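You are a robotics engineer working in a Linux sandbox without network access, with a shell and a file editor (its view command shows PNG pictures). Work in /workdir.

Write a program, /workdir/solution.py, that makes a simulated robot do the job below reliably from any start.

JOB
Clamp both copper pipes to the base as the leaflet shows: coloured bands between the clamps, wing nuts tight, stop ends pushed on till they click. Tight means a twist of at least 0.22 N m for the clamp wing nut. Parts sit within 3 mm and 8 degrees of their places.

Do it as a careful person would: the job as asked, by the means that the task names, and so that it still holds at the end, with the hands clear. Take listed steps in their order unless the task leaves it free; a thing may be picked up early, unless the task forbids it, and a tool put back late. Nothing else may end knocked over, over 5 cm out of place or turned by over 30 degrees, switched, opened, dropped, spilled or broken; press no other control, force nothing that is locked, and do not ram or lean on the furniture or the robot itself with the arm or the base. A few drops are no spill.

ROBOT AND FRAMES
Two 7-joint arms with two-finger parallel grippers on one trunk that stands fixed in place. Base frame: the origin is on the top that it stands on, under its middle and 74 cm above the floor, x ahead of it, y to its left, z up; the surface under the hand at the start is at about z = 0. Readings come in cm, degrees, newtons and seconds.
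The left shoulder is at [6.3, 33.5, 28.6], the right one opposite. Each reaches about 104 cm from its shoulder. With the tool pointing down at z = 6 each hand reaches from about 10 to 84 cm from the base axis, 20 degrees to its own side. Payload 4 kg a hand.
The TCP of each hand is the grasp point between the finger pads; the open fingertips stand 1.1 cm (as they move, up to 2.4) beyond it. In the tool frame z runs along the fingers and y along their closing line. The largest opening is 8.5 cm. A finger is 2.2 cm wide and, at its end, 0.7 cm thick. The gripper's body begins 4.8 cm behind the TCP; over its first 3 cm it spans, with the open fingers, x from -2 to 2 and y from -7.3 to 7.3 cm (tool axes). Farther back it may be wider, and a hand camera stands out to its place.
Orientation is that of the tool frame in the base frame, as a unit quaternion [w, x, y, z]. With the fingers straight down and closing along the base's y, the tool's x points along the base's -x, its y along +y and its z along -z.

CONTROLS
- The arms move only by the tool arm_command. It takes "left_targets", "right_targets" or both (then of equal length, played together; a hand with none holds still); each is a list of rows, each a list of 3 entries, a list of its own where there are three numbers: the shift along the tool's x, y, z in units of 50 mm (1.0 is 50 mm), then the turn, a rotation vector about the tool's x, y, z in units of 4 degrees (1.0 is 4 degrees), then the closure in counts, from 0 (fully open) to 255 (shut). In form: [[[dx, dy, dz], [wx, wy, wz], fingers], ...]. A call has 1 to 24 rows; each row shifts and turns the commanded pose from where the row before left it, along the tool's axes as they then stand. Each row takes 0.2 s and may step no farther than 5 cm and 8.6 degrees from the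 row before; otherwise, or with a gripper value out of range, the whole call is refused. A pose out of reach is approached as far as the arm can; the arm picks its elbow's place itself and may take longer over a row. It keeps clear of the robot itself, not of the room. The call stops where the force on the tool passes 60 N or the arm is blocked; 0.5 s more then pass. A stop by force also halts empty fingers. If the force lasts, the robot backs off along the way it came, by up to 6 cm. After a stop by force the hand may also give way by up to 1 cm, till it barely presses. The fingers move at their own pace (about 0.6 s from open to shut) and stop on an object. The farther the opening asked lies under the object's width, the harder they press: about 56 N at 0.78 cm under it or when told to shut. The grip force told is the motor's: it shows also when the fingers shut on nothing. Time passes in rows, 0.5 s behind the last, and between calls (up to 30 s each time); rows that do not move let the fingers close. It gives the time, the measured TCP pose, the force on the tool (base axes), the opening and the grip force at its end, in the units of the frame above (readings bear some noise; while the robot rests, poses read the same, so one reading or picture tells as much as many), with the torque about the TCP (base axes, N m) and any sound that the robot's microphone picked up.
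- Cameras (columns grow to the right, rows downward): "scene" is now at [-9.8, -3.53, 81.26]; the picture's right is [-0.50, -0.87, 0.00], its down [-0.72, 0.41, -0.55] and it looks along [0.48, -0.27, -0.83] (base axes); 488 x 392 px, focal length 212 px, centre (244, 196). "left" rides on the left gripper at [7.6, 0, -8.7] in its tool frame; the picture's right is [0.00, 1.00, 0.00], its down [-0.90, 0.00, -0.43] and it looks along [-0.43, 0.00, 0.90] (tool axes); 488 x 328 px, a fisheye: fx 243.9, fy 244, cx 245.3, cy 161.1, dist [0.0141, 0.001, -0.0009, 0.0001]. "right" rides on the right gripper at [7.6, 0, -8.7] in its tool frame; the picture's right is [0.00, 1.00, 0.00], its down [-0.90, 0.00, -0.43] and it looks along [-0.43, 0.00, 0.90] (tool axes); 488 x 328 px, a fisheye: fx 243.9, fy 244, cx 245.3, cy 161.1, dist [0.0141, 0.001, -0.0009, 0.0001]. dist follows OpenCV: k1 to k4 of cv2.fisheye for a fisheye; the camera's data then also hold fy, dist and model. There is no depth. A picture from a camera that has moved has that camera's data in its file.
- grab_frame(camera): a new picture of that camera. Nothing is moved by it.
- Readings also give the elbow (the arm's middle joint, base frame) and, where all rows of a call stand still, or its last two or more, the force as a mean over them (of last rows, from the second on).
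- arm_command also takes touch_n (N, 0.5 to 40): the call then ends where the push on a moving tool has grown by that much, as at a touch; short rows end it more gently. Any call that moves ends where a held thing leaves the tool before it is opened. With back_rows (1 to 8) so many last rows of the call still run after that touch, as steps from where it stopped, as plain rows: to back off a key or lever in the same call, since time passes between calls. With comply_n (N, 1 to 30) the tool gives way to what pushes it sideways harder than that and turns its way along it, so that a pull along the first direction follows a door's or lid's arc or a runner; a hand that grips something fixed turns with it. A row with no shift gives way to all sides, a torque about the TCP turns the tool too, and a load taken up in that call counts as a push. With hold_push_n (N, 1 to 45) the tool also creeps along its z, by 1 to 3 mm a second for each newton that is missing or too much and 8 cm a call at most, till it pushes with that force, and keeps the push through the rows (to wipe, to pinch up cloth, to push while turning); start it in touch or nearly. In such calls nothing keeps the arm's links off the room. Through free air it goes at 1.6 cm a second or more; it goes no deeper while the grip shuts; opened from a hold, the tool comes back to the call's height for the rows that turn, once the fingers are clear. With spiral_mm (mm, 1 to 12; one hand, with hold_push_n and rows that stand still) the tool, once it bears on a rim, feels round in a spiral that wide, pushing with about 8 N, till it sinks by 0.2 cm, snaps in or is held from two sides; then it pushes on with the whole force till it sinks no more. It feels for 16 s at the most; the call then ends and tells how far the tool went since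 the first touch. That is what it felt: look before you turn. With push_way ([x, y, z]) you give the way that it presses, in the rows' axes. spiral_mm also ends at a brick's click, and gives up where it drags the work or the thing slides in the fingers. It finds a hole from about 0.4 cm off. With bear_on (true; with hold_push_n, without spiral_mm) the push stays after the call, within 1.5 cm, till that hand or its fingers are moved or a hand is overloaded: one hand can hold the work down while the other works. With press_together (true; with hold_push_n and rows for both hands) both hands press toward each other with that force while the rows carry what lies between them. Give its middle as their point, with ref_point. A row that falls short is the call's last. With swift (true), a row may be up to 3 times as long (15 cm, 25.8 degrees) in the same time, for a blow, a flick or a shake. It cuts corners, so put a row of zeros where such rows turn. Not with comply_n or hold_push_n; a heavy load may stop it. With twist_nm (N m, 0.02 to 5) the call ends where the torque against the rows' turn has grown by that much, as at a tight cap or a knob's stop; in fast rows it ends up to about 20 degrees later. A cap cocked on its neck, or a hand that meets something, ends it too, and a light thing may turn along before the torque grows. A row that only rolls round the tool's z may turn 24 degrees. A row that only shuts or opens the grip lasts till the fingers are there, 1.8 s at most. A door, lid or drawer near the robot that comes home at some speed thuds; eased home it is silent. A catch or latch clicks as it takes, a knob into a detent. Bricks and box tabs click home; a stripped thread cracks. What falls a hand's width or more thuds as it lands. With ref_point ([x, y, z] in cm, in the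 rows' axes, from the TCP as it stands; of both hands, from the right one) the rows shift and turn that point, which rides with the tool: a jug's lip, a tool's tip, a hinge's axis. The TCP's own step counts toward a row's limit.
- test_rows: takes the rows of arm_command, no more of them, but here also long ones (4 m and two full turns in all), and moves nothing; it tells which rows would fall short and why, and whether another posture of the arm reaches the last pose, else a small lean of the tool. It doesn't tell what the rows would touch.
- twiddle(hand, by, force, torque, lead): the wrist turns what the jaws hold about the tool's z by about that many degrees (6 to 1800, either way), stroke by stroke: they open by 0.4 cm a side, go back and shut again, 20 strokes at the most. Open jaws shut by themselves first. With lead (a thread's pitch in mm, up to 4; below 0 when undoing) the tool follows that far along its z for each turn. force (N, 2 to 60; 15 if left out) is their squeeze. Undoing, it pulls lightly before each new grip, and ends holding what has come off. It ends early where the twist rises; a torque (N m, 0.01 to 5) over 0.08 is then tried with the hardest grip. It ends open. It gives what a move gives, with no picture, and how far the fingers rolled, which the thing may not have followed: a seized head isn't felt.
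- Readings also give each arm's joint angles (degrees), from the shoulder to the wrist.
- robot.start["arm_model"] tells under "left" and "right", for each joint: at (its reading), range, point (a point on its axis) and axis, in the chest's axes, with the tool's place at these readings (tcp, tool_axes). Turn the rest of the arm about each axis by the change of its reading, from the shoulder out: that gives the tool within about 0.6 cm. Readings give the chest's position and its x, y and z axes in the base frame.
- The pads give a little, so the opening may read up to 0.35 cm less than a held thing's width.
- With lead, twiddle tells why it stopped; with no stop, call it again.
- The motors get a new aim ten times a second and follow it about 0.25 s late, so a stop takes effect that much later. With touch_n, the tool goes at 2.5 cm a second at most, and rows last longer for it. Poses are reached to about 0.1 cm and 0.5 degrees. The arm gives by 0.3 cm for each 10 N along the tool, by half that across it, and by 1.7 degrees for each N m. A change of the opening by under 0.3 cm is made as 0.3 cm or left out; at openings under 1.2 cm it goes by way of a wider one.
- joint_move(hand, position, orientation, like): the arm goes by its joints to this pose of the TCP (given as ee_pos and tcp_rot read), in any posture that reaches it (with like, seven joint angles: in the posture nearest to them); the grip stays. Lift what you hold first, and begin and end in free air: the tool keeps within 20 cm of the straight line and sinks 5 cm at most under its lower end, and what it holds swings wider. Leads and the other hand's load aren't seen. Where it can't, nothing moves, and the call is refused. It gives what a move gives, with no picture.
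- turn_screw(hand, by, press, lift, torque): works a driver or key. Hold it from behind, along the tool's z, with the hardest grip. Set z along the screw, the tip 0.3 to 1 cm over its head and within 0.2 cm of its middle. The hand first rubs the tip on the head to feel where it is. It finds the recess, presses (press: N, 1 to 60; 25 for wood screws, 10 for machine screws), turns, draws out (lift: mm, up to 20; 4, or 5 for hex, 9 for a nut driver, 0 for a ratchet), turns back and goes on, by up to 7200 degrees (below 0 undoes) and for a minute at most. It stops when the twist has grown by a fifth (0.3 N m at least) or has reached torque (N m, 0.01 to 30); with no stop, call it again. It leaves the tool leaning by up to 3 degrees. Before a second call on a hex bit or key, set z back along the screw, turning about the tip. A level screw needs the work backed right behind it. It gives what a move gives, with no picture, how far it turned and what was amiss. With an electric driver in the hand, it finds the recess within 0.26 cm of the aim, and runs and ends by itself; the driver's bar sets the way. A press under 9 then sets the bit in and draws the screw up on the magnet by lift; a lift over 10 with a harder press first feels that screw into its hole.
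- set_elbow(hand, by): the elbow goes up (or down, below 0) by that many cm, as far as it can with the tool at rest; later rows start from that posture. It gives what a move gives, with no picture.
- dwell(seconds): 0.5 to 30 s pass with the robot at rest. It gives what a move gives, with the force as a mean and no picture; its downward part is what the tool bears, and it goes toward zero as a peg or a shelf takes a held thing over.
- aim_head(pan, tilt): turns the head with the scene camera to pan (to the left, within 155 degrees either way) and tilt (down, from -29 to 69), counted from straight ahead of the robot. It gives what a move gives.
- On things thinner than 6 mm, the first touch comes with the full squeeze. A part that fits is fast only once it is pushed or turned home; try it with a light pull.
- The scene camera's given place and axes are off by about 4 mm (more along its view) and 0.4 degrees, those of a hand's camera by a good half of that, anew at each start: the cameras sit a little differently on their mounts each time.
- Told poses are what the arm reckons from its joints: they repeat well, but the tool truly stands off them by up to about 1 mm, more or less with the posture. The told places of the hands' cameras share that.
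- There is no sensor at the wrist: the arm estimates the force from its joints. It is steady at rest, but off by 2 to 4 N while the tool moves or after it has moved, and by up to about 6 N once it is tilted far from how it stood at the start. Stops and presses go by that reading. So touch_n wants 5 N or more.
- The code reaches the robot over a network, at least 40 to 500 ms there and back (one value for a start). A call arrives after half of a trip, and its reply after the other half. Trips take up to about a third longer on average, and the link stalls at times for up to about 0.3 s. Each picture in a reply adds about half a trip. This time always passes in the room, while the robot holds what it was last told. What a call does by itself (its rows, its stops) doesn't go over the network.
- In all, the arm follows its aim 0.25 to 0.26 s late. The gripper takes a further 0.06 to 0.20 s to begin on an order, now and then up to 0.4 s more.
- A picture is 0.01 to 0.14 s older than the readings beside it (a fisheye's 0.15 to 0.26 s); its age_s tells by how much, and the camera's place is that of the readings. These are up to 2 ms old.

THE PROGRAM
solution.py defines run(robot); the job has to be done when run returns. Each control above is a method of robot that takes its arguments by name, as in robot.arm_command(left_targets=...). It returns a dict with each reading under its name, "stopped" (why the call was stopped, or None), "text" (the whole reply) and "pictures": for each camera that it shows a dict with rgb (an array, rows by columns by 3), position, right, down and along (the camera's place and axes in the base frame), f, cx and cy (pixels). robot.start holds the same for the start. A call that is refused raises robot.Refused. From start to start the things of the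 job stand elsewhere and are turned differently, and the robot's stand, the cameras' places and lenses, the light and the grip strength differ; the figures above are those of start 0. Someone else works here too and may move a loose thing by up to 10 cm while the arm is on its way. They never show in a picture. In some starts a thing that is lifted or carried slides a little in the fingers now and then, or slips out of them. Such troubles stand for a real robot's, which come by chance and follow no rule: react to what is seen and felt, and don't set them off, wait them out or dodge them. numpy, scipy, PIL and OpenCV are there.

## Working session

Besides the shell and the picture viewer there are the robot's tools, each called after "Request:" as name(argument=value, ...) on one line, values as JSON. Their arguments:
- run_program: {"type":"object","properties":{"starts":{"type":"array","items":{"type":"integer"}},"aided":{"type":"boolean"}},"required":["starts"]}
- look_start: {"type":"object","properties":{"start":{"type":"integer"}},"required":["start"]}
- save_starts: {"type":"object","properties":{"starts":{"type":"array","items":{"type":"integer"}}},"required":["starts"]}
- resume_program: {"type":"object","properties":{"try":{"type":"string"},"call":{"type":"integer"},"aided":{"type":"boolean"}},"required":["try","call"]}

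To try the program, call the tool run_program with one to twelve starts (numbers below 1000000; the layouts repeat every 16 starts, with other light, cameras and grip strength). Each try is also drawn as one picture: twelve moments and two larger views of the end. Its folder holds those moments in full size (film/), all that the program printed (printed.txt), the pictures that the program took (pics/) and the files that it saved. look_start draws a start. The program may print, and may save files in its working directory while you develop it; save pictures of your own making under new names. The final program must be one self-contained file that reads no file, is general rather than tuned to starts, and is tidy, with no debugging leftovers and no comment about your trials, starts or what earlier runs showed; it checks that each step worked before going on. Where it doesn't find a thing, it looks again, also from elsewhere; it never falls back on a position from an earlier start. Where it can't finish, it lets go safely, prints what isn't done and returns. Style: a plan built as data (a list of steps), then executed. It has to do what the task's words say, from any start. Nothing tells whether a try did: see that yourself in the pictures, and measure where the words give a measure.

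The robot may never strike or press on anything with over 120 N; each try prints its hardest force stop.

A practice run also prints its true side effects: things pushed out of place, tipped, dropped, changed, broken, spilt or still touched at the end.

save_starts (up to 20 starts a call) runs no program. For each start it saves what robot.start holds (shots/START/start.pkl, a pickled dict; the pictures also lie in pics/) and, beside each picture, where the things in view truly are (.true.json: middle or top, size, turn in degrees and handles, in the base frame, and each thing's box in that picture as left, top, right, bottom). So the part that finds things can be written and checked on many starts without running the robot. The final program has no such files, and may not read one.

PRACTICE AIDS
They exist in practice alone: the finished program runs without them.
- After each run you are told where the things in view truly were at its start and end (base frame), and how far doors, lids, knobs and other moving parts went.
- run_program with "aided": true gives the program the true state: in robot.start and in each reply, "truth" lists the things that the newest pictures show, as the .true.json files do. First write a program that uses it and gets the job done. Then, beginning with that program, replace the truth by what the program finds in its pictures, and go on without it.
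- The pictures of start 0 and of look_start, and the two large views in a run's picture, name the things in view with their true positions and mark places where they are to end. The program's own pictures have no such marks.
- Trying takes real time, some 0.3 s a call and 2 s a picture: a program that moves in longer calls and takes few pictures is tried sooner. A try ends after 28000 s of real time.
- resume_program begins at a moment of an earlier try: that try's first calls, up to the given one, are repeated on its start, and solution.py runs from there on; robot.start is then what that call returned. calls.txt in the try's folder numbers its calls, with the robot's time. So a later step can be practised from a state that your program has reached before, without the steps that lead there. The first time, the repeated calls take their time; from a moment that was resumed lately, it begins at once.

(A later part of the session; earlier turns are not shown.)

```bash
cd /workdir; cat src/e_arm.py
```

```text
# ---------------------------------------------------------------- arms and their room

class Mishap(Exception):
    """Something did not go as planned; the step may be tried again."""


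class Refusal(Mishap):
    """The robot would not do as told."""


class Setback(Mishap):
    """What the step before has done did not last."""


class Chain:
    """An arm's kinematics, for stacks of postures."""

    def __init__(self, model, chest):
        self.zero = np.array(model['at'], float)
        self.low, self.high = np.array(model['range'], float).T
        self.points = np.array(model['point']) + chest
        self.axes = unit(model['axis'])
        self.skews = np.array([np.cross(np.eye(3), axis) for axis in self.axes])
        self.tool = pose(np.array(model['tcp']) + chest, turn_of(np.transpose(model['tool_axes'])))
        self.spin = np.sign(self.axes[6] @ self.tool[:3, 2])

    def forward(self, postures):
        """The joints' points and axes and the tool's pose."""
        angles = np.radians(np.atleast_2d(postures) - self.zero)[:, :, None, None]
        frame = np.tile(np.eye(4), (len(angles), 1, 1))
        points, axes = np.empty((2, len(angles), 7, 3))
        for i, skew in enumerate(self.skews):
            rotation = frame[:, :3, :3]
            points[:, i], axes[:, i] = rotation @ self.points[i] + frame[:, :3, 3], rotation @ self.axes[i]
            rotation = rotation @ (np.eye(3) + np.sin(angles[:, i]) * skew + (1 - np.cos(angles[:, i])) * (skew @ skew))
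            frame[:, :3, :3], frame[:, :3, 3] = rotation, points[:, i] - rotation @ self.points[i]
        return points, axes, frame @ self.tool

    def solve(self, goals, postures, swing=1.0, rounds=8):
        """Postures near the given ones that reach the goals, and which of them do."""
        postures = np.array(postures, float)
        weights = np.array([1, 1, swing, 1, 1, 1, 1])[:, None]
        for _ in range(rounds):
            points, axes, tools = self.forward(postures)
            error = np.hstack([(goals[:, :3, 3] - tools[:, :3, 3]) / 30, np.radians(turn_of(goals @ inv(tools)))])
            rates = np.concatenate([np.cross(axes, tools[:, None, :3, 3] - points) / 30, axes], 2)
            damping = (1e-5 + 0.05 * length(error) ** 2)[:, None, None] * np.eye(6)
            matrix = np.swapaxes(rates, 1, 2) @ (rates * weights) + damping
            postures += np.degrees((rates * weights) @ np.linalg.solve(matrix, error[..., None]))[..., 0]
        return postures, length(error) < 2e-3

    def postures(self, goals):
        """Elbow-up postures for the goals, each with the index of its goal."""
        seeds = grid(range(len(goals)), (0, -25, 25, -50, 50, -80, 80), (-60, 60))
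        index, swing, roll = seeds[:, 0].astype(int), seeds[:, 1], seeds[:, 2]
        goals = goals[index]
        wrist = goals[:, :3, 3] - length(self.tool[:3, 3] - self.points[5]) * goals[:, :3, 2] - self.points[1]
        postures = np.tile([0.0, 35, 0, 100, 0, 50, 0], (len(goals), 1))
        postures[:, 0] = np.sign(self.axes[0, 2]) * np.degrees(np.arctan2(wrist[:, 1], wrist[:, 0])) + swing / 2
        postures[:, 2], postures[:, 4] = swing, roll
        rest = inv(self.forward(postures)[2]) @ goals
        postures[:, 6] = self.spin * np.degrees(np.arctan2(rest[:, 1, 0] - rest[:, 0, 1], rest[:, 0, 0] + rest[:, 1, 1]))
        postures, reached = self.solve(goals, postures, swing=0.02, rounds=22)
        flipped = postures * (1, 1, 1, 1, 1, -1, 1) + (0, 0, 0, 0, 180, 0, 180)
        postures, index = wrap(np.vstack([postures, flipped])), np.tile(index, 2)
        keep = np.flatnonzero(np.tile(reached, 2) & (self.margin(postures) > 3))
        keep = keep[np.unique(np.c_[index, postures[:, (2, 5)] // 12][keep], axis=0, return_index=True)[1]]
        return postures[keep], index[keep]

    def margin(self, postures):
        return np.minimum(postures - self.low, self.high - postures).min(-1)

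    def spheres(self, postures, openings, load=()):
        """Centres and radii of spheres round the hand, its load, the forearm and (the last four) the upper arm."""
        hand = [(0, 0, -8.8, 4), (0, 0, -12, 4.2), (7.8, 0, -9.8, 2.4), (-4.6, 0, -13.5, 2.8),
                (5.5, -2.8, -15.5, 2.8), (5.5, 2.8, -15.5, 2.8), (0, 0, -17, 5), (0, 0, -23, 5)]
        for opening, side in itertools.product(openings, (-1, 1)):
            y, z = opening / 2, tip_reach(opening)
            hand += [(x, side * (y + 0.38), z - back, 0.4) for x in (-0.6, 0.6) for back in (0.4, 1.5, 2.6)]
            hand += [(0, side * (y + 1.4), z - 5, 1.6), (0, side * (2.3 + 0.7 * y), -5.4, 2.4)]
        hand = np.array(hand + list(load))
        points, _, tools = self.forward(postures)
        blend = np.array([[0, 0, 0, 1], [0, 1 / 3, 0, 2 / 3], [0, 2 / 3, 0, 1 / 3], [0, 1, 0, 0],
                          [0.2, 0.8, 0, 0], [0.4, 0.6, 0, 0], [0.58, 0.42, 0, 0]])
        centres = np.concatenate([apply(tools, hand[:, :3]), blend @ points[:, (1, 3, 4, 5)]], 1)
        return centres, np.r_[hand[:, 3], 6.2, 5.5, 5.5, 7, 6, 5.5, 5.5]


MAP = np.stack(np.meshgrid(np.arange(-20.0, 100), np.arange(-110.0, 111), [0.0], indexing='ij'), -1)[:, :, 0]
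BULKY_HEIGHT = 7.0


def cell_of(points):
    cells = np.clip(np.round(points[..., :2] - MAP[0, 0, :2]), 0, np.subtract(MAP.shape[:2], 1)).astype(int)
    return cells[..., 0], cells[..., 1]


def box(frame, low, high):
    low, high = np.array(low, float), np.array(high, float)
    return frame @ pose((low + high) / 2), (high - low) / 2


class Room:
    """What an arm has to keep clear of: boxes (pose, half size), bulky things on a map and the other arm's spheres."""

    def __init__(self, boxes, bulky, other):
        self.boxes = [(frame[None, :3, 3], inv(frame), half) for frame, half in boxes]
        self.to_bulky = ndimage.distance_transform_edt(~bulky) - 0.5
        self.other = other

    def gaps(self, centres):
        """How far each point is from the nearest thing."""
        points = centres.reshape(-1, 3)
        gaps = np.hypot(self.to_bulky[cell_of(points)], np.maximum(points[:, 2] - BULKY_HEIGHT, 0))
        gaps = np.minimum(gaps, (cdist(self.other[0], points) - self.other[1][:, None]).min(0) - 2)
        for middle, into, half in self.boxes:
            near = np.flatnonzero(cdist(middle, points)[0] < length(half) + 10)
            beyond = np.abs(apply(into, points[near])) - half
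            gaps[near] = np.minimum(gaps[near], length(np.maximum(beyond, 0)) + np.minimum(beyond.max(1), 0))
        return gaps.reshape(centres.shape[:-1])

    def way_out(self, part):
        """The shortest slide over the table (as a pose) that takes a part out from under whatever hangs over it."""
        shape, steps = part.kind.shape, np.arange(-8, 9)
        points = apply(part.pose, grid(*np.linspace(shape.low, shape.high, 5).T))
        shaft = np.vstack([points * (1, 1, 0) + Z * (points[:, 2].max() + rise) for rise in range(11)])
        for shift in sorted(grid(steps, steps, [0]), key=length):
            if self.gaps(shaft + shift).min() > (0.7 if shift.any() else 0.1):
                return pose(shift + 0.15 * Z * shift.any())
        return np.eye(4)

    def clearance(self, centres, radii):
        """The smallest gap for each posture's spheres."""
        gaps = self.gaps(centres)
        own = length(centres[:, :-7, None] - centres[:, None, -3:]) - radii[-3:] - 1
        gaps[:, :-7] = np.minimum(gaps[:, :-7], own.min(-1))
        return (gaps - radii).min(1)


class Link:
    """The robot with its newest readings and what it has heard."""

    def __init__(self, robot):
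        self.robot = robot
        self.readings = dict(robot.start)
        self.heard = ''

    def call(self, control, **arguments):
        try:
            reply = getattr(self.robot, control)(**arguments)
        except self.robot.Refused as refusal:
            raise Refusal(str(refusal))
        self.readings.update(reply)
        self.heard += str(reply.get('heard') or '')
        return reply


class Arm:
    """One arm with its gripper and camera.

    `held` is the part in its fingers, posed in the tool frame, and `origin` where it lay.
    `shunned` lists poses at which the arm has failed.
    """

    def __init__(self, link, name):
        self.link, self.name = link, name
        self.chain = Chain(link.readings['arm_model'][name], np.array(link.readings['chest position']))
        self.side = np.sign(self.chain.points[0, 1])
        self.mount = np.eye(4)
        self.closure = 0
        self.held = self.grasp = self.origin = None
        self.lost = False
        self.shunned = []

    def read(self, what):
        return np.array(self.link.readings[f'{self.name}_{what}'], float)

    @property
    def tool(self):
        rotation = Rotation.from_quat(np.roll(self.read('tcp_rot'), -1))
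        return pose(self.read('ee_pos'), np.degrees(rotation.as_rotvec()))

    @property
    def joints(self):
        return self.read('joint angles')

    @property
    def opening(self):
        return float(self.read('opening'))

    @property
    def twist(self):
        """The torque on the tool about the vertical."""
        return float(self.read('ft_torque')[2])

    def send(self, control, guarded=False, **arguments):
        """Give an order. Returns the reply; an unforeseen stop or a lost load is a mishap."""
        reply = self.link.call(control, **arguments)
        reason = reply.get('stopped')
        dropped = 'left the tool' in str(reason)
        self.lost |= dropped
        if dropped or (reason and not guarded):
            raise Mishap(reason)
        return reply

    def fail(self, goal, reason):
        self.shunned.append(goal)
        raise Mishap(reason)

    def play(self, steps, **guards):
        """Play steps (shift, turn) in the tool's axes, 0.2 s each. Returns the last reply."""
        rows = [[list(np.divide(shift, 5.0)), list(np.divide(turn, 4.0)), self.closure] for shift, turn in steps]
        for first in range(0, len(rows), 24):
            reply = self.send('arm_command', bool(guards), **{f'{self.name}_targets': rows[first:first + 24]}, **guards)
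            if reply.get('stopped'):
                break
        return reply

    def move(self, goal, pace=2.5, rest=0, **guards):
        """Move the tool straight to the goal, `pace` cm a step at most."""
        change = inv(self.tool) @ goal
        shift, turn = change[:3, 3], turn_of(change)
        count = int(max(length(shift) / pace, length(turn) / 7)) + 1
        steps = [(shift @ pose(turn=turn * i / count)[:3, :3] / count, turn / count) for i in range(count)]
        return self.play(steps + [(0 * X, 0 * X)] * rest, **guards)

    def touch(self, goal, force, pace=0.4):
        """Move toward the goal till something is touched. Tells whether something was."""
        return bool(self.move(goal, pace, touch_n=force).get('stopped'))

    def settle(self, goal, tolerance=0.04):
        """Move to the goal and correct what is left over."""
        for _ in range(5):
            self.move(goal, rest=2)
            distance, angle = apart(self.tool, goal)
            if distance < tolerance and angle < 0.6:
                return
        if distance > 0.3 or angle > 2:
            self.fail(goal, 'the arm falls short of its aim')

    def roll(self, angle, pace, advance=0.0, **guards):
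        """Turn the tool about its axis, `pace` degrees a step at most, and advance it along that axis."""
        count = int(np.ceil(abs(angle) / pace))
        return self.play([(Z * advance / count, Z * angle / count)] * count, **guards)

    def lift_elbow(self, height):
        """Bring an elbow that has sunk back up to this height."""
        if height - self.read('elbow')[2] > 4:
            self.send('set_elbow', True, hand=self.name, by=float(height - self.read('elbow')[2]))

    def grip(self, opening):
        self.closure = int(np.clip(round((8.5 - opening) * 30), 0, 255))
        self.play([(0 * X, 0 * X)])

    def wait(self, seconds):
        self.link.call('dwell', seconds=seconds)

    def look(self):
        self.wait(0.6)
        picture = self.link.call('grab_frame', camera=self.name)['pictures'][self.name]
        return View(picture, self.tool, self.opening, self.mount)

    def ease(self, ways, room, openings, roll=0.0):
        """For each way (a pose to travel to, then poses to move through): its cost and the posture to begin with.

        `roll` is a turn about the tool's axis for which the wrist has to have room at the end.
        """
        chain = self.chain
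        ways, copies = np.unique(np.round(ways, 5) + 0.0, axis=0, return_inverse=True)
        first, index = chain.postures(ways[:, 0])
        cost = (np.abs(first) @ (0, 0, 0.3, 0, 0.2, 0, 0.05) + 0.15 * np.abs(first - self.joints).max(1)
                + 40 * (first[:, 5] < 0) + 20 * np.maximum(0, -self.side * first[:, 0] - 95))
        for goal in self.shunned:
            distance, angle = apart(ways.reshape(-1, 4, 4), goal)
            cost += 400 * ((distance < 3) & (angle < 10)).reshape(len(ways), -1).any(1)[index]
        postures, strain = first.copy(), np.zeros(len(first))
        for goals in np.swapaxes(ways, 0, 1):
            rows = np.flatnonzero(np.isfinite(strain))
            if not len(rows):
                break
            postures[rows], reached = chain.solve(goals[index[rows]], postures[rows], rounds=5)
            now = postures[rows]
            margin = np.minimum(chain.margin(now), np.abs(now[:, (3, 5)]).min(1) - 5)
            margin = np.minimum(margin, chain.margin(now + chain.spin * roll * np.eye(7)[6]))
            gap = room.clearance(*chain.spheres(now, openings))
            extra = 4 * np.maximum(0, 18 - margin) + 2000 * np.maximum(0, -gap)
            strain[rows] = np.maximum(strain[rows], np.where(reached & (margin > 3) & (gap > -0.4), extra, np.inf))
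        costs, best = np.full(len(ways), np.inf), np.zeros((len(ways), 7))
        for row in np.argsort(-(cost + strain)):
            costs[index[row]], best[index[row]] = cost[row] + strain[row], first[row]
        return costs[copies.ravel()], best[copies.ravel()]

    def path(self, goal, room):
        """Postures from the present one to the goal, straight lines between which keep clear of the room."""
        start, chance = self.joints, np.random.default_rng(0)
        load = self.held.spheres() if self.held else ()

        def gaps(postures):
            return room.clearance(*self.chain.spheres(postures, [self.opening], load))

        def free(route):
            counts = np.abs(np.diff(route, axis=0)).max(1) // 3 + 3
            postures = np.vstack([np.linspace(a, b, int(n)) for a, b, n in zip(route, route[1:], counts)])
            near_ends = np.minimum(ends[0] + np.abs(postures - start).max(1) / 25, ends[1] + np.abs(postures - goal).max(1) / 25)
            return self.chain.margin(postures[1:]).min() > 0 and (gaps(postures) > np.minimum(2.0, near_ends - 0.6)).all()

        ends = gaps(np.array([start, goal]))
        routes = [np.array([start, goal])]
        for size in np.linspace(0.2, 1.5, 400):
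            vias = np.linspace(start, goal, chance.choice((3, 4)))
            vias[1:-1] += size * chance.normal((0, -10, 0, 0, 0, 0, 0), (20, 15, 10, 20, 15, 25, 40), vias[1:-1].shape)
            routes.append(vias)
        for route in sorted(routes, key=lambda route: length(np.diff(route, axis=0)).sum()):
            if free(route):
                return route
        self.fail(self.chain.forward(goal)[2][0], 'no free way for the arm')

    def travel(self, goal, posture, room):
        """Go through free air to the goal, in the given posture."""
        if np.abs(posture - self.joints).max() < 6:
            self.move(goal)
            return
        route = self.path(posture, room)
        stops = [stop for a, b in zip(route, route[1:])
                 for stop in np.linspace(a, b, int(np.abs(b - a)[:6].max() / 45) + 2)[1:]]
        for stop, tool in zip(stops, [*self.chain.forward(stops)[2][:-1], goal]):
            self.swing(tool, stop)

    def swing(self, goal, posture):
        orientation = np.roll(Rotation.from_matrix(goal[:3, :3]).as_quat(), 1)
        try:
            self.send('joint_move', hand=self.name, position=goal[:3, 3].tolist(), orientation=orientation.tolist(),
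                      like=posture.tolist())
        except Refusal as refusal:
            if np.abs(posture - self.joints).max() < 12:
                self.fail(goal, str(refusal))
            middle = (posture + self.joints) / 2
            self.swing(self.chain.forward(middle)[2][0], middle)
            self.swing(goal, posture)
```

```bash
cd /workdir; cat src/a_geometry.py src/b_shapes.py src/f_bench.py
```

```text
"""Clamp two copper pipes to their base as the leaflet shows.

The hand cameras find the parts and measure them against shape models. The job is a
list of steps (make_plan); each step fetches a part, fits it and checks the result.
Lengths are in cm, angles in degrees, forces in N; poses are 4 x 4 matrices.
"""
import contextlib
import itertools
from dataclasses import dataclass

import cv2
import numpy as np
from scipy import ndimage
from scipy.spatial import ConvexHull, Delaunay, cKDTree
from scipy.spatial.distance import cdist
from scipy.spatial.transform import Rotation


# ---------------------------------------------------------------- geometry

X, Y, Z = np.eye(3)
inv = np.linalg.inv


def length(vectors):
    return np.linalg.norm(vectors, axis=-1)


def unit(vectors):
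    vectors = np.asarray(vectors, float)
    return vectors / (length(vectors)[..., None] + 1e-12)


def wrap(angle, period=360.0):
    return (angle + period / 2) % period - period / 2


def pose(shift=(0, 0, 0), turn=(0, 0, 0)):
    """The pose with this shift and rotation vector (or a stack of such poses)."""
    rotation = Rotation.from_rotvec(np.radians(turn)).as_matrix()
    result = np.zeros(np.broadcast_shapes(np.shape(shift), np.shape(turn))[:-1] + (4, 4))
    result[..., :3, :3], result[..., :3, 3], result[..., 3, 3] = rotation, shift, 1
    return result


def turned(x=0.0, y=0.0, z=0.0):
    return pose(turn=(x, y, z))


def raised(frame, height):
    return pose(Z * height) @ frame


def turn_of(frame):
    return np.degrees(Rotation.from_matrix(frame[..., :3, :3]).as_rotvec())


def levelled(frame):
    """The level pose on the table under this one."""
    return pose(frame[:3, 3] * (1, 1, 0), Z * np.degrees(np.arctan2(frame[1, 0], frame[0, 0])))


def apply(frame, points):
    return points @ np.swapaxes(frame[..., :3, :3], -1, -2) + frame[..., None, :3, 3]


def apart(first, second):
    """Distance and angle between two poses."""
    return length(first[..., :3, 3] - second[..., :3, 3]), length(turn_of(inv(first) @ second))


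def grid(*axes):
    return np.array(list(itertools.product(*axes)), float)


DOWN = turned(y=180)


# ---------------------------------------------------------------- shapes of the things

WOOD, GREY, GREEN, RED, BLUE, COPPER, BRASS, DARK = range(8)


class Convex:
    """The hull of outlines (corners, height) stacked along an axis. `axes` names their two axes, then that one."""

    numbers = itertools.count(1)

    def __init__(self, layers, tone, axes='xyz'):
        corners = np.array([(*corner, height) for outline, height in layers for corner in outline])
        planes = np.unique(ConvexHull(corners).equations.round(5), axis=0)
        faces = np.array([next(self.numbers) for _ in planes])
        if len(layers[0][0]) > 8:
            sides = np.abs(planes[:, 2]) < 0.9
            faces[sides] = faces[sides][0]
        order = [axes.index(axis) for axis in 'xyz']
        self.corners, self.normals, self.offsets = corners[:, order], planes[:, order], planes[:, 3]
        self.faces = faces * 8 + tone

    def span(self, origin, rays):
        """Nearness (1 / distance) and face where each ray enters, and where it leaves."""
        gap = self.normals @ origin + self.offsets
        scaled = -self.normals / np.where(np.abs(gap) < 1e-6, -1e-6, gap)[:, None]
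        outside, rows = gap >= 1e-6, np.arange(len(rays))
        if not outside.any():
            return np.zeros((4, len(rays)), int)
        front, rear = rays @ scaled[outside].T, rays @ scaled[~outside].T
        first, last = front.argmin(1), rear.argmax(1)
        return front[rows, first], self.faces[outside][first], rear[rows, last], self.faces[~outside][last]


def prism(outline, low, high, tone, axes='xyz'):
    return Convex([(outline, low), (outline, high)], tone, axes)


def circle(radius, centre=(0, 0), sides=20):
    angles = (np.arange(sides) + 0.5) * 2 * np.pi / sides
    return np.stack([np.cos(angles), np.sin(angles)], 1) * radius / np.cos(np.pi / sides) + centre


def block(x, y, low, high, tone):
    return prism(grid((-x, x), (-y, y)), low, high, tone)


class Shape:
    """A union of solids, each a convex body followed by those that are cut out of it."""

    def __init__(self, *solids):
        self.solids = solids
        self.corners = np.vstack([solid[0].corners for solid in solids])
        self.low, self.high = self.corners.min(0), self.corners.max(0)

    def cast(self, origin, rays):
        """Nearness and face of the first hit of each ray; both are 0 for a miss."""
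        nearness, faces = np.zeros(len(rays)), np.zeros(len(rays), int)
        for body, *cuts in self.solids:
            near, face, far, _ = body.span(origin, rays)
            rows = np.flatnonzero(near > np.maximum(far, 0))
            near, face = near[rows], face[rows]
            for enter, _, leave, wall in [cut.span(origin, rays[rows]) for cut in cuts] * 2:
                hollow = (enter >= near) & (near > leave)
                near, face = np.where(hollow, leave, near), np.where(hollow, wall, face)
            hit = near > np.maximum(far[rows], nearness[rows])
            nearness[rows[hit]], faces[rows[hit]] = near[hit], face[hit]
        return nearness, faces


STUD_Y, STUD_TOP, BASE_TOP = 6.0, 5.6, 0.8
GROOVE_X, PIPE_Z = 1.85, 2.62
BARE_END, BRASS_END = 16.4, 12.2


def arrow(side, tone):
    shaft = grid((4.51, 4.99), (-2.4, 7.5))
    head = np.array([(3.95, -2.4), (5.55, -2.4), (4.75, -7.45)])
    return [[prism(side * outline, BASE_TOP - 0.01, BASE_TOP + 0.004, tone)] for outline in (shaft, head)]


def wing(side):
    outline = np.array([(0.7, 0.15), (1.15, 0.25), (1.9, 1.05), (1.95, 1.85), (1.55, 2.2), (1.1, 1.95), (0.65, 0.9)])
    return [prism(outline * (side, 1), -0.15, 0.15, GREY, 'yzx')]


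def pipe_shape(band):
    """The origin is the middle of the band; x runs to the bare end."""
    pieces = [(1.1, 3, BARE_END, COPPER), (1.12, -3, 3, band), (1.1, -9.9, -3, COPPER),
              (1.38, -10.8, -9.9, BRASS), (1.25, -BRASS_END, -10.8, BRASS)]
    return Shape(*[[prism(circle(radius), low, high, tone, 'yzx')] for radius, low, high, tone in pieces])


BASE_SHAPE = Shape([block(5.74, 9.93, 0, BASE_TOP, GREY)], *arrow(1, BLUE), *arrow(-1, RED),
                   *[[prism(circle(0.4, (0, y)), BASE_TOP, STUD_TOP, GREY)] for y in (-STUD_Y, STUD_Y)])
SHELL_SHAPE = Shape([block(1.5, 3.35, -0.9, 0.9, GREEN), prism(circle(0.475), -1, 1, DARK),
                     *[prism(circle(1.13, (y, 0.95)), -2, 2, GREEN, 'yzx') for y in (-GROOVE_X, GROOVE_X)]])
PLATE_SHAPE = Shape([block(1.5, 3.75, -0.5, 0.5, GREY), block(2, 3.45, -1, 0.2, GREY), prism(circle(0.5), -1, 1, GREY)])
NUT_SHAPE = Shape([Convex([(circle(0.8), 0), (circle(0.7), 1)], GREY), prism(circle(0.43), -1, 2, GREY)], wing(1), wing(-1))
SOCKET = [Convex([(circle(r, sides=8), x) for r, x in layers], GREY, 'yzx')
          for layers in (((1.29, -1.6), (1.06, -1.28)), ((1.06, -1.6), (1.06, 0.8)))]
CAP_SHAPE = Shape([Convex([(circle(r, sides=8), x) for r, x in ((1.55, -1.4), (1.55, 1.2), (1.33, 1.4))], GREY, 'yzx'), *SOCKET],
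                  [prism(circle(1.5), -1.5, -1.4, GREY, 'yzx'), *SOCKET])

COLUMNS = ((4.9, (6, 33), 34), (4.9, (6, -33), 34), (5.6, (0, 0), 9))
TRUNK_SHAPE = Shape(*[[prism(circle(radius, centre), 0, height, GREY)] for radius, centre, height in COLUMNS],
                    [prism(grid((-6, 8), (-3, 3)), 6, 13, DARK)])


def tip_reach(opening):
    """How far the fingertips stand beyond the TCP."""
    return float(np.interp(opening, (0, 1.8, 3.5, 5.2, 7.0, 8.5), (2.43, 2.43, 2.33, 2.05, 1.6, 1.1)))


def gripper_shape(opening):
    """What the gripper hides from its own camera, in the tool frame."""
    y, z = opening / 2, tip_reach(opening) - 0.15
    finger = np.array([(y - 0.03, z), (y + 0.85, z), (y + 1.6, z - 3.4), (y - 0.03, z - 4)])
    links = np.array([(y, z - 4.1), (y + 3.3, z - 4.4), (4.2 + y / 2, -8), (0.6, -8)])
    return Shape([block(2.6, 4.2, -12, -5.9, DARK)],
                 *[[prism(outline * (side, 1), -half, half, DARK, 'yzx')]
                   for outline, half in ((finger, 1.1), (links, 1.9)) for side in (-1, 1)])


# ---------------------------------------------------------------- kinds of parts

@dataclass(eq=False)
class Grasp:
    """A tool pose in a part's frame and the width between the fingers."""
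    tool: np.ndarray
    width: float
    penalty: float
    final: bool


def grasps(rest, width, centre, depth, leans=(0, -15, 15, -30, 30, -45, 45), floor=0.2, final=30, penalty=0):
    """Grasps from above, closing along y, on a part that lies on the table at the pose `rest`.

    The fingertips reach `depth` past `centre` but stay `floor` over the table. Up to a lean of
    `final` degrees the part can be fitted with them.
    """
    found = []
    for lean, half_turn in itertools.product(leans, (0, 180)):
        tool = pose(centre) @ turned(y=lean) @ DOWN @ turned(z=half_turn)
        reach = min(depth, (centre[2] - floor - abs(tool[2, 0])) / -tool[2, 2])
        tool = inv(rest) @ tool @ pose(Z * (reach - tip_reach(width)))
        found.append(Grasp(tool, width, penalty + 0.8 * abs(lean), abs(lean) <= final))
    return found


@dataclass(eq=False)
class Kind:
    """How a kind of part looks, lies on the table and is held.

    `tipping` lists further poses in which it may be let go, each with the rest that it then tips into.
    """
    name: str
    shape: Shape
    tone: int
    area: tuple
    rests: list
    symmetries: list
    grasps: list
    tipping: tuple = ()


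@dataclass(eq=False)
class Part:
    kind: Kind
    pose: np.ndarray
    score: float = 1.0

    @property
    def centre(self):
        return self.pose[:3, 3]

    @property
    def corners(self):
        return apply(self.pose, self.kind.shape.corners)

    def nearest_rest(self):
        """The way to lie on the table that takes the least turning."""
        ups = [(self.pose @ symmetry)[2, :3] for symmetry in self.kind.symmetries]
        return min(self.kind.rests[::-1], key=lambda rest: length(rest[2, :3] - ups).min())

    def spheres(self):
        """A row of spheres (x, y, z, radius) that hold the part."""
        low, high = self.kind.shape.low, self.kind.shape.high
        along = np.eye(3)[np.argmax(high - low)] * (high - low)
        centres = (low + high) / 2 + np.linspace(-0.45, 0.45, int(length(along) / 2.5) + 1)[:, None] * along
        return [(*centre, length(high - low - along) / 2) for centre in apply(self.pose, centres)]


def lying(shape, *turns):
    """Poses in which the shape, turned by each of these rotation vectors, stands on the table."""
    return [raised(frame, -apply(frame, shape.corners)[:, 2].min()) for frame in pose(turn=turns)]


HALF_TURN = [np.eye(4), turned(z=180)]


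def slab_kind(name, shape, tone, area):
    """Shells and plates: held by their ends, or by their sides to be moved or turned over."""
    rests = lying(shape, (0, 0, 0), (0, 180, 0), (0, 90, 0))
    width, span, _ = shape.high - shape.low
    holds = []
    for rest in rests:
        holds += grasps(rest, span, rest[:3, 3], 0.55)
    for rest in rests[:2]:
        holds += grasps(turned(z=90) @ rest, width, rest[:3, 3], 0.4, (0, -25, 25), final=-1, penalty=10)
    return Kind(name, shape, tone, area, rests, HALF_TURN, holds)


def pipe_kind(name, band):
    rests = [pose(Z * 1.9), pose(Z * 1.2)]
    return Kind(name, pipe_shape(band), band, (5, 22), rests, [np.eye(4)], grasps(rests[0], 2.2, Z * 1.9, 0.55, (0, -15, 15)))


def nut_kind():
    """A nut that lies on its side is stood up first: taken at a lean by the fingers' corners and turned."""
    upright, fallen, leaning = lying(NUT_SHAPE, (0, 0, 0), (0, 113, 0), (0, 20, 0))
    wings = apply(fallen, np.array([[0, 0, 1.45]]))[0]
    holds = grasps(upright, 3.9, Z * 1.45, 0.95, (0, -15, 15), final=0)
    holds += grasps(fallen, 3.9, wings, 0.4, (0, -15, 15), floor=0.1, final=-1)
    holds += grasps(fallen, 3.9, wings + (-0.56, 0, 0.47), 0.3, (40,), floor=0.12, final=-1)
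    return Kind('wing nut', NUT_SHAPE, GREY, (1.2, 9), [upright, fallen], HALF_TURN, holds, ((leaning, upright),))


def cap_kind():
    rests = lying(CAP_SHAPE, (0, 0, 0), (0, 90, 0), (0, -90, 0))
    holds = [hold for rest in rests for hold in grasps(rest, 3.05, rest[:3, 3], 1.0, final=15)]
    return Kind('stop end', CAP_SHAPE, GREY, (6, 19), rests, [turned(x=45 * i) for i in range(8)], holds)


BASE = Kind('base', BASE_SHAPE, GREY, (170, 330), [np.eye(4)], [np.eye(4)], [])
SHELL = slab_kind('clamp shell', SHELL_SHAPE, GREEN, (7, 34))
PLATE = slab_kind('cover plate', PLATE_SHAPE, GREY, (4, 36))
RED_PIPE, BLUE_PIPE = pipe_kind('red pipe', RED), pipe_kind('blue pipe', BLUE)
PIPES = (RED_PIPE, BLUE_PIPE)
NUT, CAP = nut_kind(), cap_kind()
LOOSE_KINDS = (SHELL, PLATE, RED_PIPE, BLUE_PIPE, NUT, CAP)


# ---------------------------------------------------------------- what is known of the bench

FIXED = (0, 1)
SITE = np.array([5.0, 21.5])
SURE = 0.62


class Bench:
    """The base with the parts fitted to it (posed in its frame) and the loose parts.

    `bare` maps where the table was seen free, `field` where it is sure to be: among the things that lay on it.
    """

    def __init__(self):
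        self.base = None
        self.fitted = []
        self.loose = []
        self.bare = np.zeros(MAP.shape[:2], bool)
        self.field = np.zeros(MAP.shape[:2], bool)
        self.fixtures = [box(np.eye(4), (-300, -300, -50), (300, 300, 0)), box(np.eye(4), (-4, -3, 6), (8, 3, 12.5)),
                         box(pose((-1, 0, 10), (0, -7, 0)), (-3.5, -3.5, 0), (3.5, 3.5, 80))]
        self.fixtures += [box(pose((*centre, 0), Z * angle), (-r - 1, -r / 2, 0), (r + 1, r / 2, height + 2))
                          for r, centre, height in COLUMNS for angle in (0, 45, 90, 135)]

    def assembly(self, but=None):
        """The base and what is on it, as (shape, pose)."""
        return [(BASE_SHAPE, self.base)] + [(part.kind.shape, self.base @ part.pose) for part in self.fitted if part is not but]

    def in_stock(self, kind):
        return [part for part in self.loose if part.kind is kind and part.score > SURE]

    def within(self, points, half_size):
        """Whether the points lie over a rectangle about the base's middle."""
        return (np.abs(apply(inv(self.base), points)[..., :2]) < half_size).all(-1)

    def bulky(self):
        taken = ~self.bare
        if self.base is not None:
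            taken &= ~self.within(MAP, (7.5, 11.5))
        return ndimage.binary_opening(taken, np.ones((7, 7)))

    def boxes(self, but=None, assembly=True):
        def around(part, frame):
            return box(frame @ part.pose, part.kind.shape.low - 0.2, part.kind.shape.high + 0.2)

        boxes = self.fixtures + [around(part, np.eye(4)) for part in self.loose if part is not but and part.score > SURE]
        if assembly and self.base is not None:
            boxes += [box(self.base, (-5.9, -10.1, 0), (5.9, 10.1, BASE_TOP))]
            boxes += [box(self.base, (-0.5, y - 0.5, 0), (0.5, y + 0.5, STUD_TOP)) for y in (-STUD_Y, STUD_Y)]
            boxes += [around(part, self.base) for part in self.fitted]
        return boxes

    def note_fixtures(self):
        """Add the pipes' holders and the leaflet, which leans back behind the base, to what is kept clear of."""
        self.fixtures += [box(levelled(part.pose), (-5.5, -2.4, 0), (10, 2.4, 1.1))
                          for part in self.loose if part.kind in PIPES and part.score > SURE]
        things = [Part(BASE, self.base)] + [part for part in self.loose if part.score > 0.8]
        self.field = Delaunay(np.vstack([part.corners[:, :2] for part in things])).find_simplex(MAP[..., :2]) >= 0
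        x, y = self.base[:2, 3]
        behind = self.bulky() & (MAP[..., 0] > x + 10) & (np.abs(MAP[..., 1] - y) < 11)
        columns = np.flatnonzero(behind.any(0))
        if len(columns) > 10:
            edge = MAP[behind.argmax(0)[columns], columns]
            slope, front = np.polyfit(edge[:, 1] - y, edge[:, 0], 1)
            foot = pose((front - 1, y, 0), Z * -np.degrees(np.arctan(slope)))
            self.fixtures.append(box(foot @ turned(y=35), (0, -33, 0), (20, 33, 34)))
            self.bare |= (np.abs(apply(inv(foot), MAP)[..., :2] - (3, 0)) < (3, 33)).all(-1)

    def notice(self, view, near, within):
        """Bring the map, and the list of loose parts within a distance of a place, up to date from a view."""
        finder = Finder(view, [(TRUNK_SHAPE, np.eye(4))] + self.assembly())

        def look_up(image, points):
            pixels = np.clip(np.round(view.project(points)).astype(int), 0, view.size - 1)
            return image[pixels[..., 1], pixels[..., 0]]

        wood = finder.seen & ~grown(finder.tones != WOOD, 1)
        self.bare |= look_up(wood, MAP) & (length(MAP - view.camera[:3, 3]) < 1.8 * view.camera[2, 3])
        self.loose = [part for part in self.loose if length(part.centre[:2] - near[:2]) > within
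                      or look_up(wood, (part.corners + part.corners.mean(0)) / 2).mean() < 0.8]
        found = finder.parts(LOOSE_KINDS, near, within)
        for part in found:
            rivals = [old for old in self.loose if length(old.corners.mean(0)[:2] - part.corners.mean(0)[:2]) < 2.4]
            if all(part.score > old.score - 0.05 for old in rivals):
                self.loose = [old for old in self.loose if old not in rivals] + [part]
        return found

    def measure_base(self, view, others=()):
        others = [*others, *self.assembly()[1:]]
        spread = (0.3, 0.3, 0.1, 0, 0, 2)
        near = [(0.6, 0.15)] * 2 + [FIXED] * 3 + [(3, 1)]
        wide = [(12, 0.6)] * 2 + [FIXED] * 3 + [(24, 4)]
        level = levelled(self.base)
        base, support = track(view, BASE_SHAPE, level, near, spread, others)
        if support < 0.7:
            base = track(view, BASE_SHAPE, level, wide, spread, others)[0]
            base, support = track(view, BASE_SHAPE, base, near, spread, others)
        if support < 0.7:
            raise Mishap('the base is not seen where it was')
        self.base = base

    def free_spots(self, part, shoulder):
        """Places on the bare table, clear of the job's site and handy for an arm, the best first."""
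        taken = (~self.bare & (length(MAP - part.centre) > 4)) | self.within(MAP, SITE + (2, 1))
        for other in self.loose:
            if other is not part:
                taken[cell_of(np.array(other.spheres()))] = True
        room = ndimage.distance_transform_edt(~taken)
        size = length(part.corners - part.centre).max()
        cost = (np.abs(length(MAP[..., :2] - shoulder[:2]) - 42) + 0.2 * length(MAP - self.base[:3, 3])
                - 3 * np.minimum(room, size + 7))
        cost[(room < size + 3) | ~self.field] = np.inf
        spots = []
        while len(spots) < 2 and np.isfinite(cost.min()):
            spots.append(MAP[np.unravel_index(cost.argmin(), cost.shape)])
            cost[length(MAP - spots[-1]) < 12] = np.inf
        return spots
```

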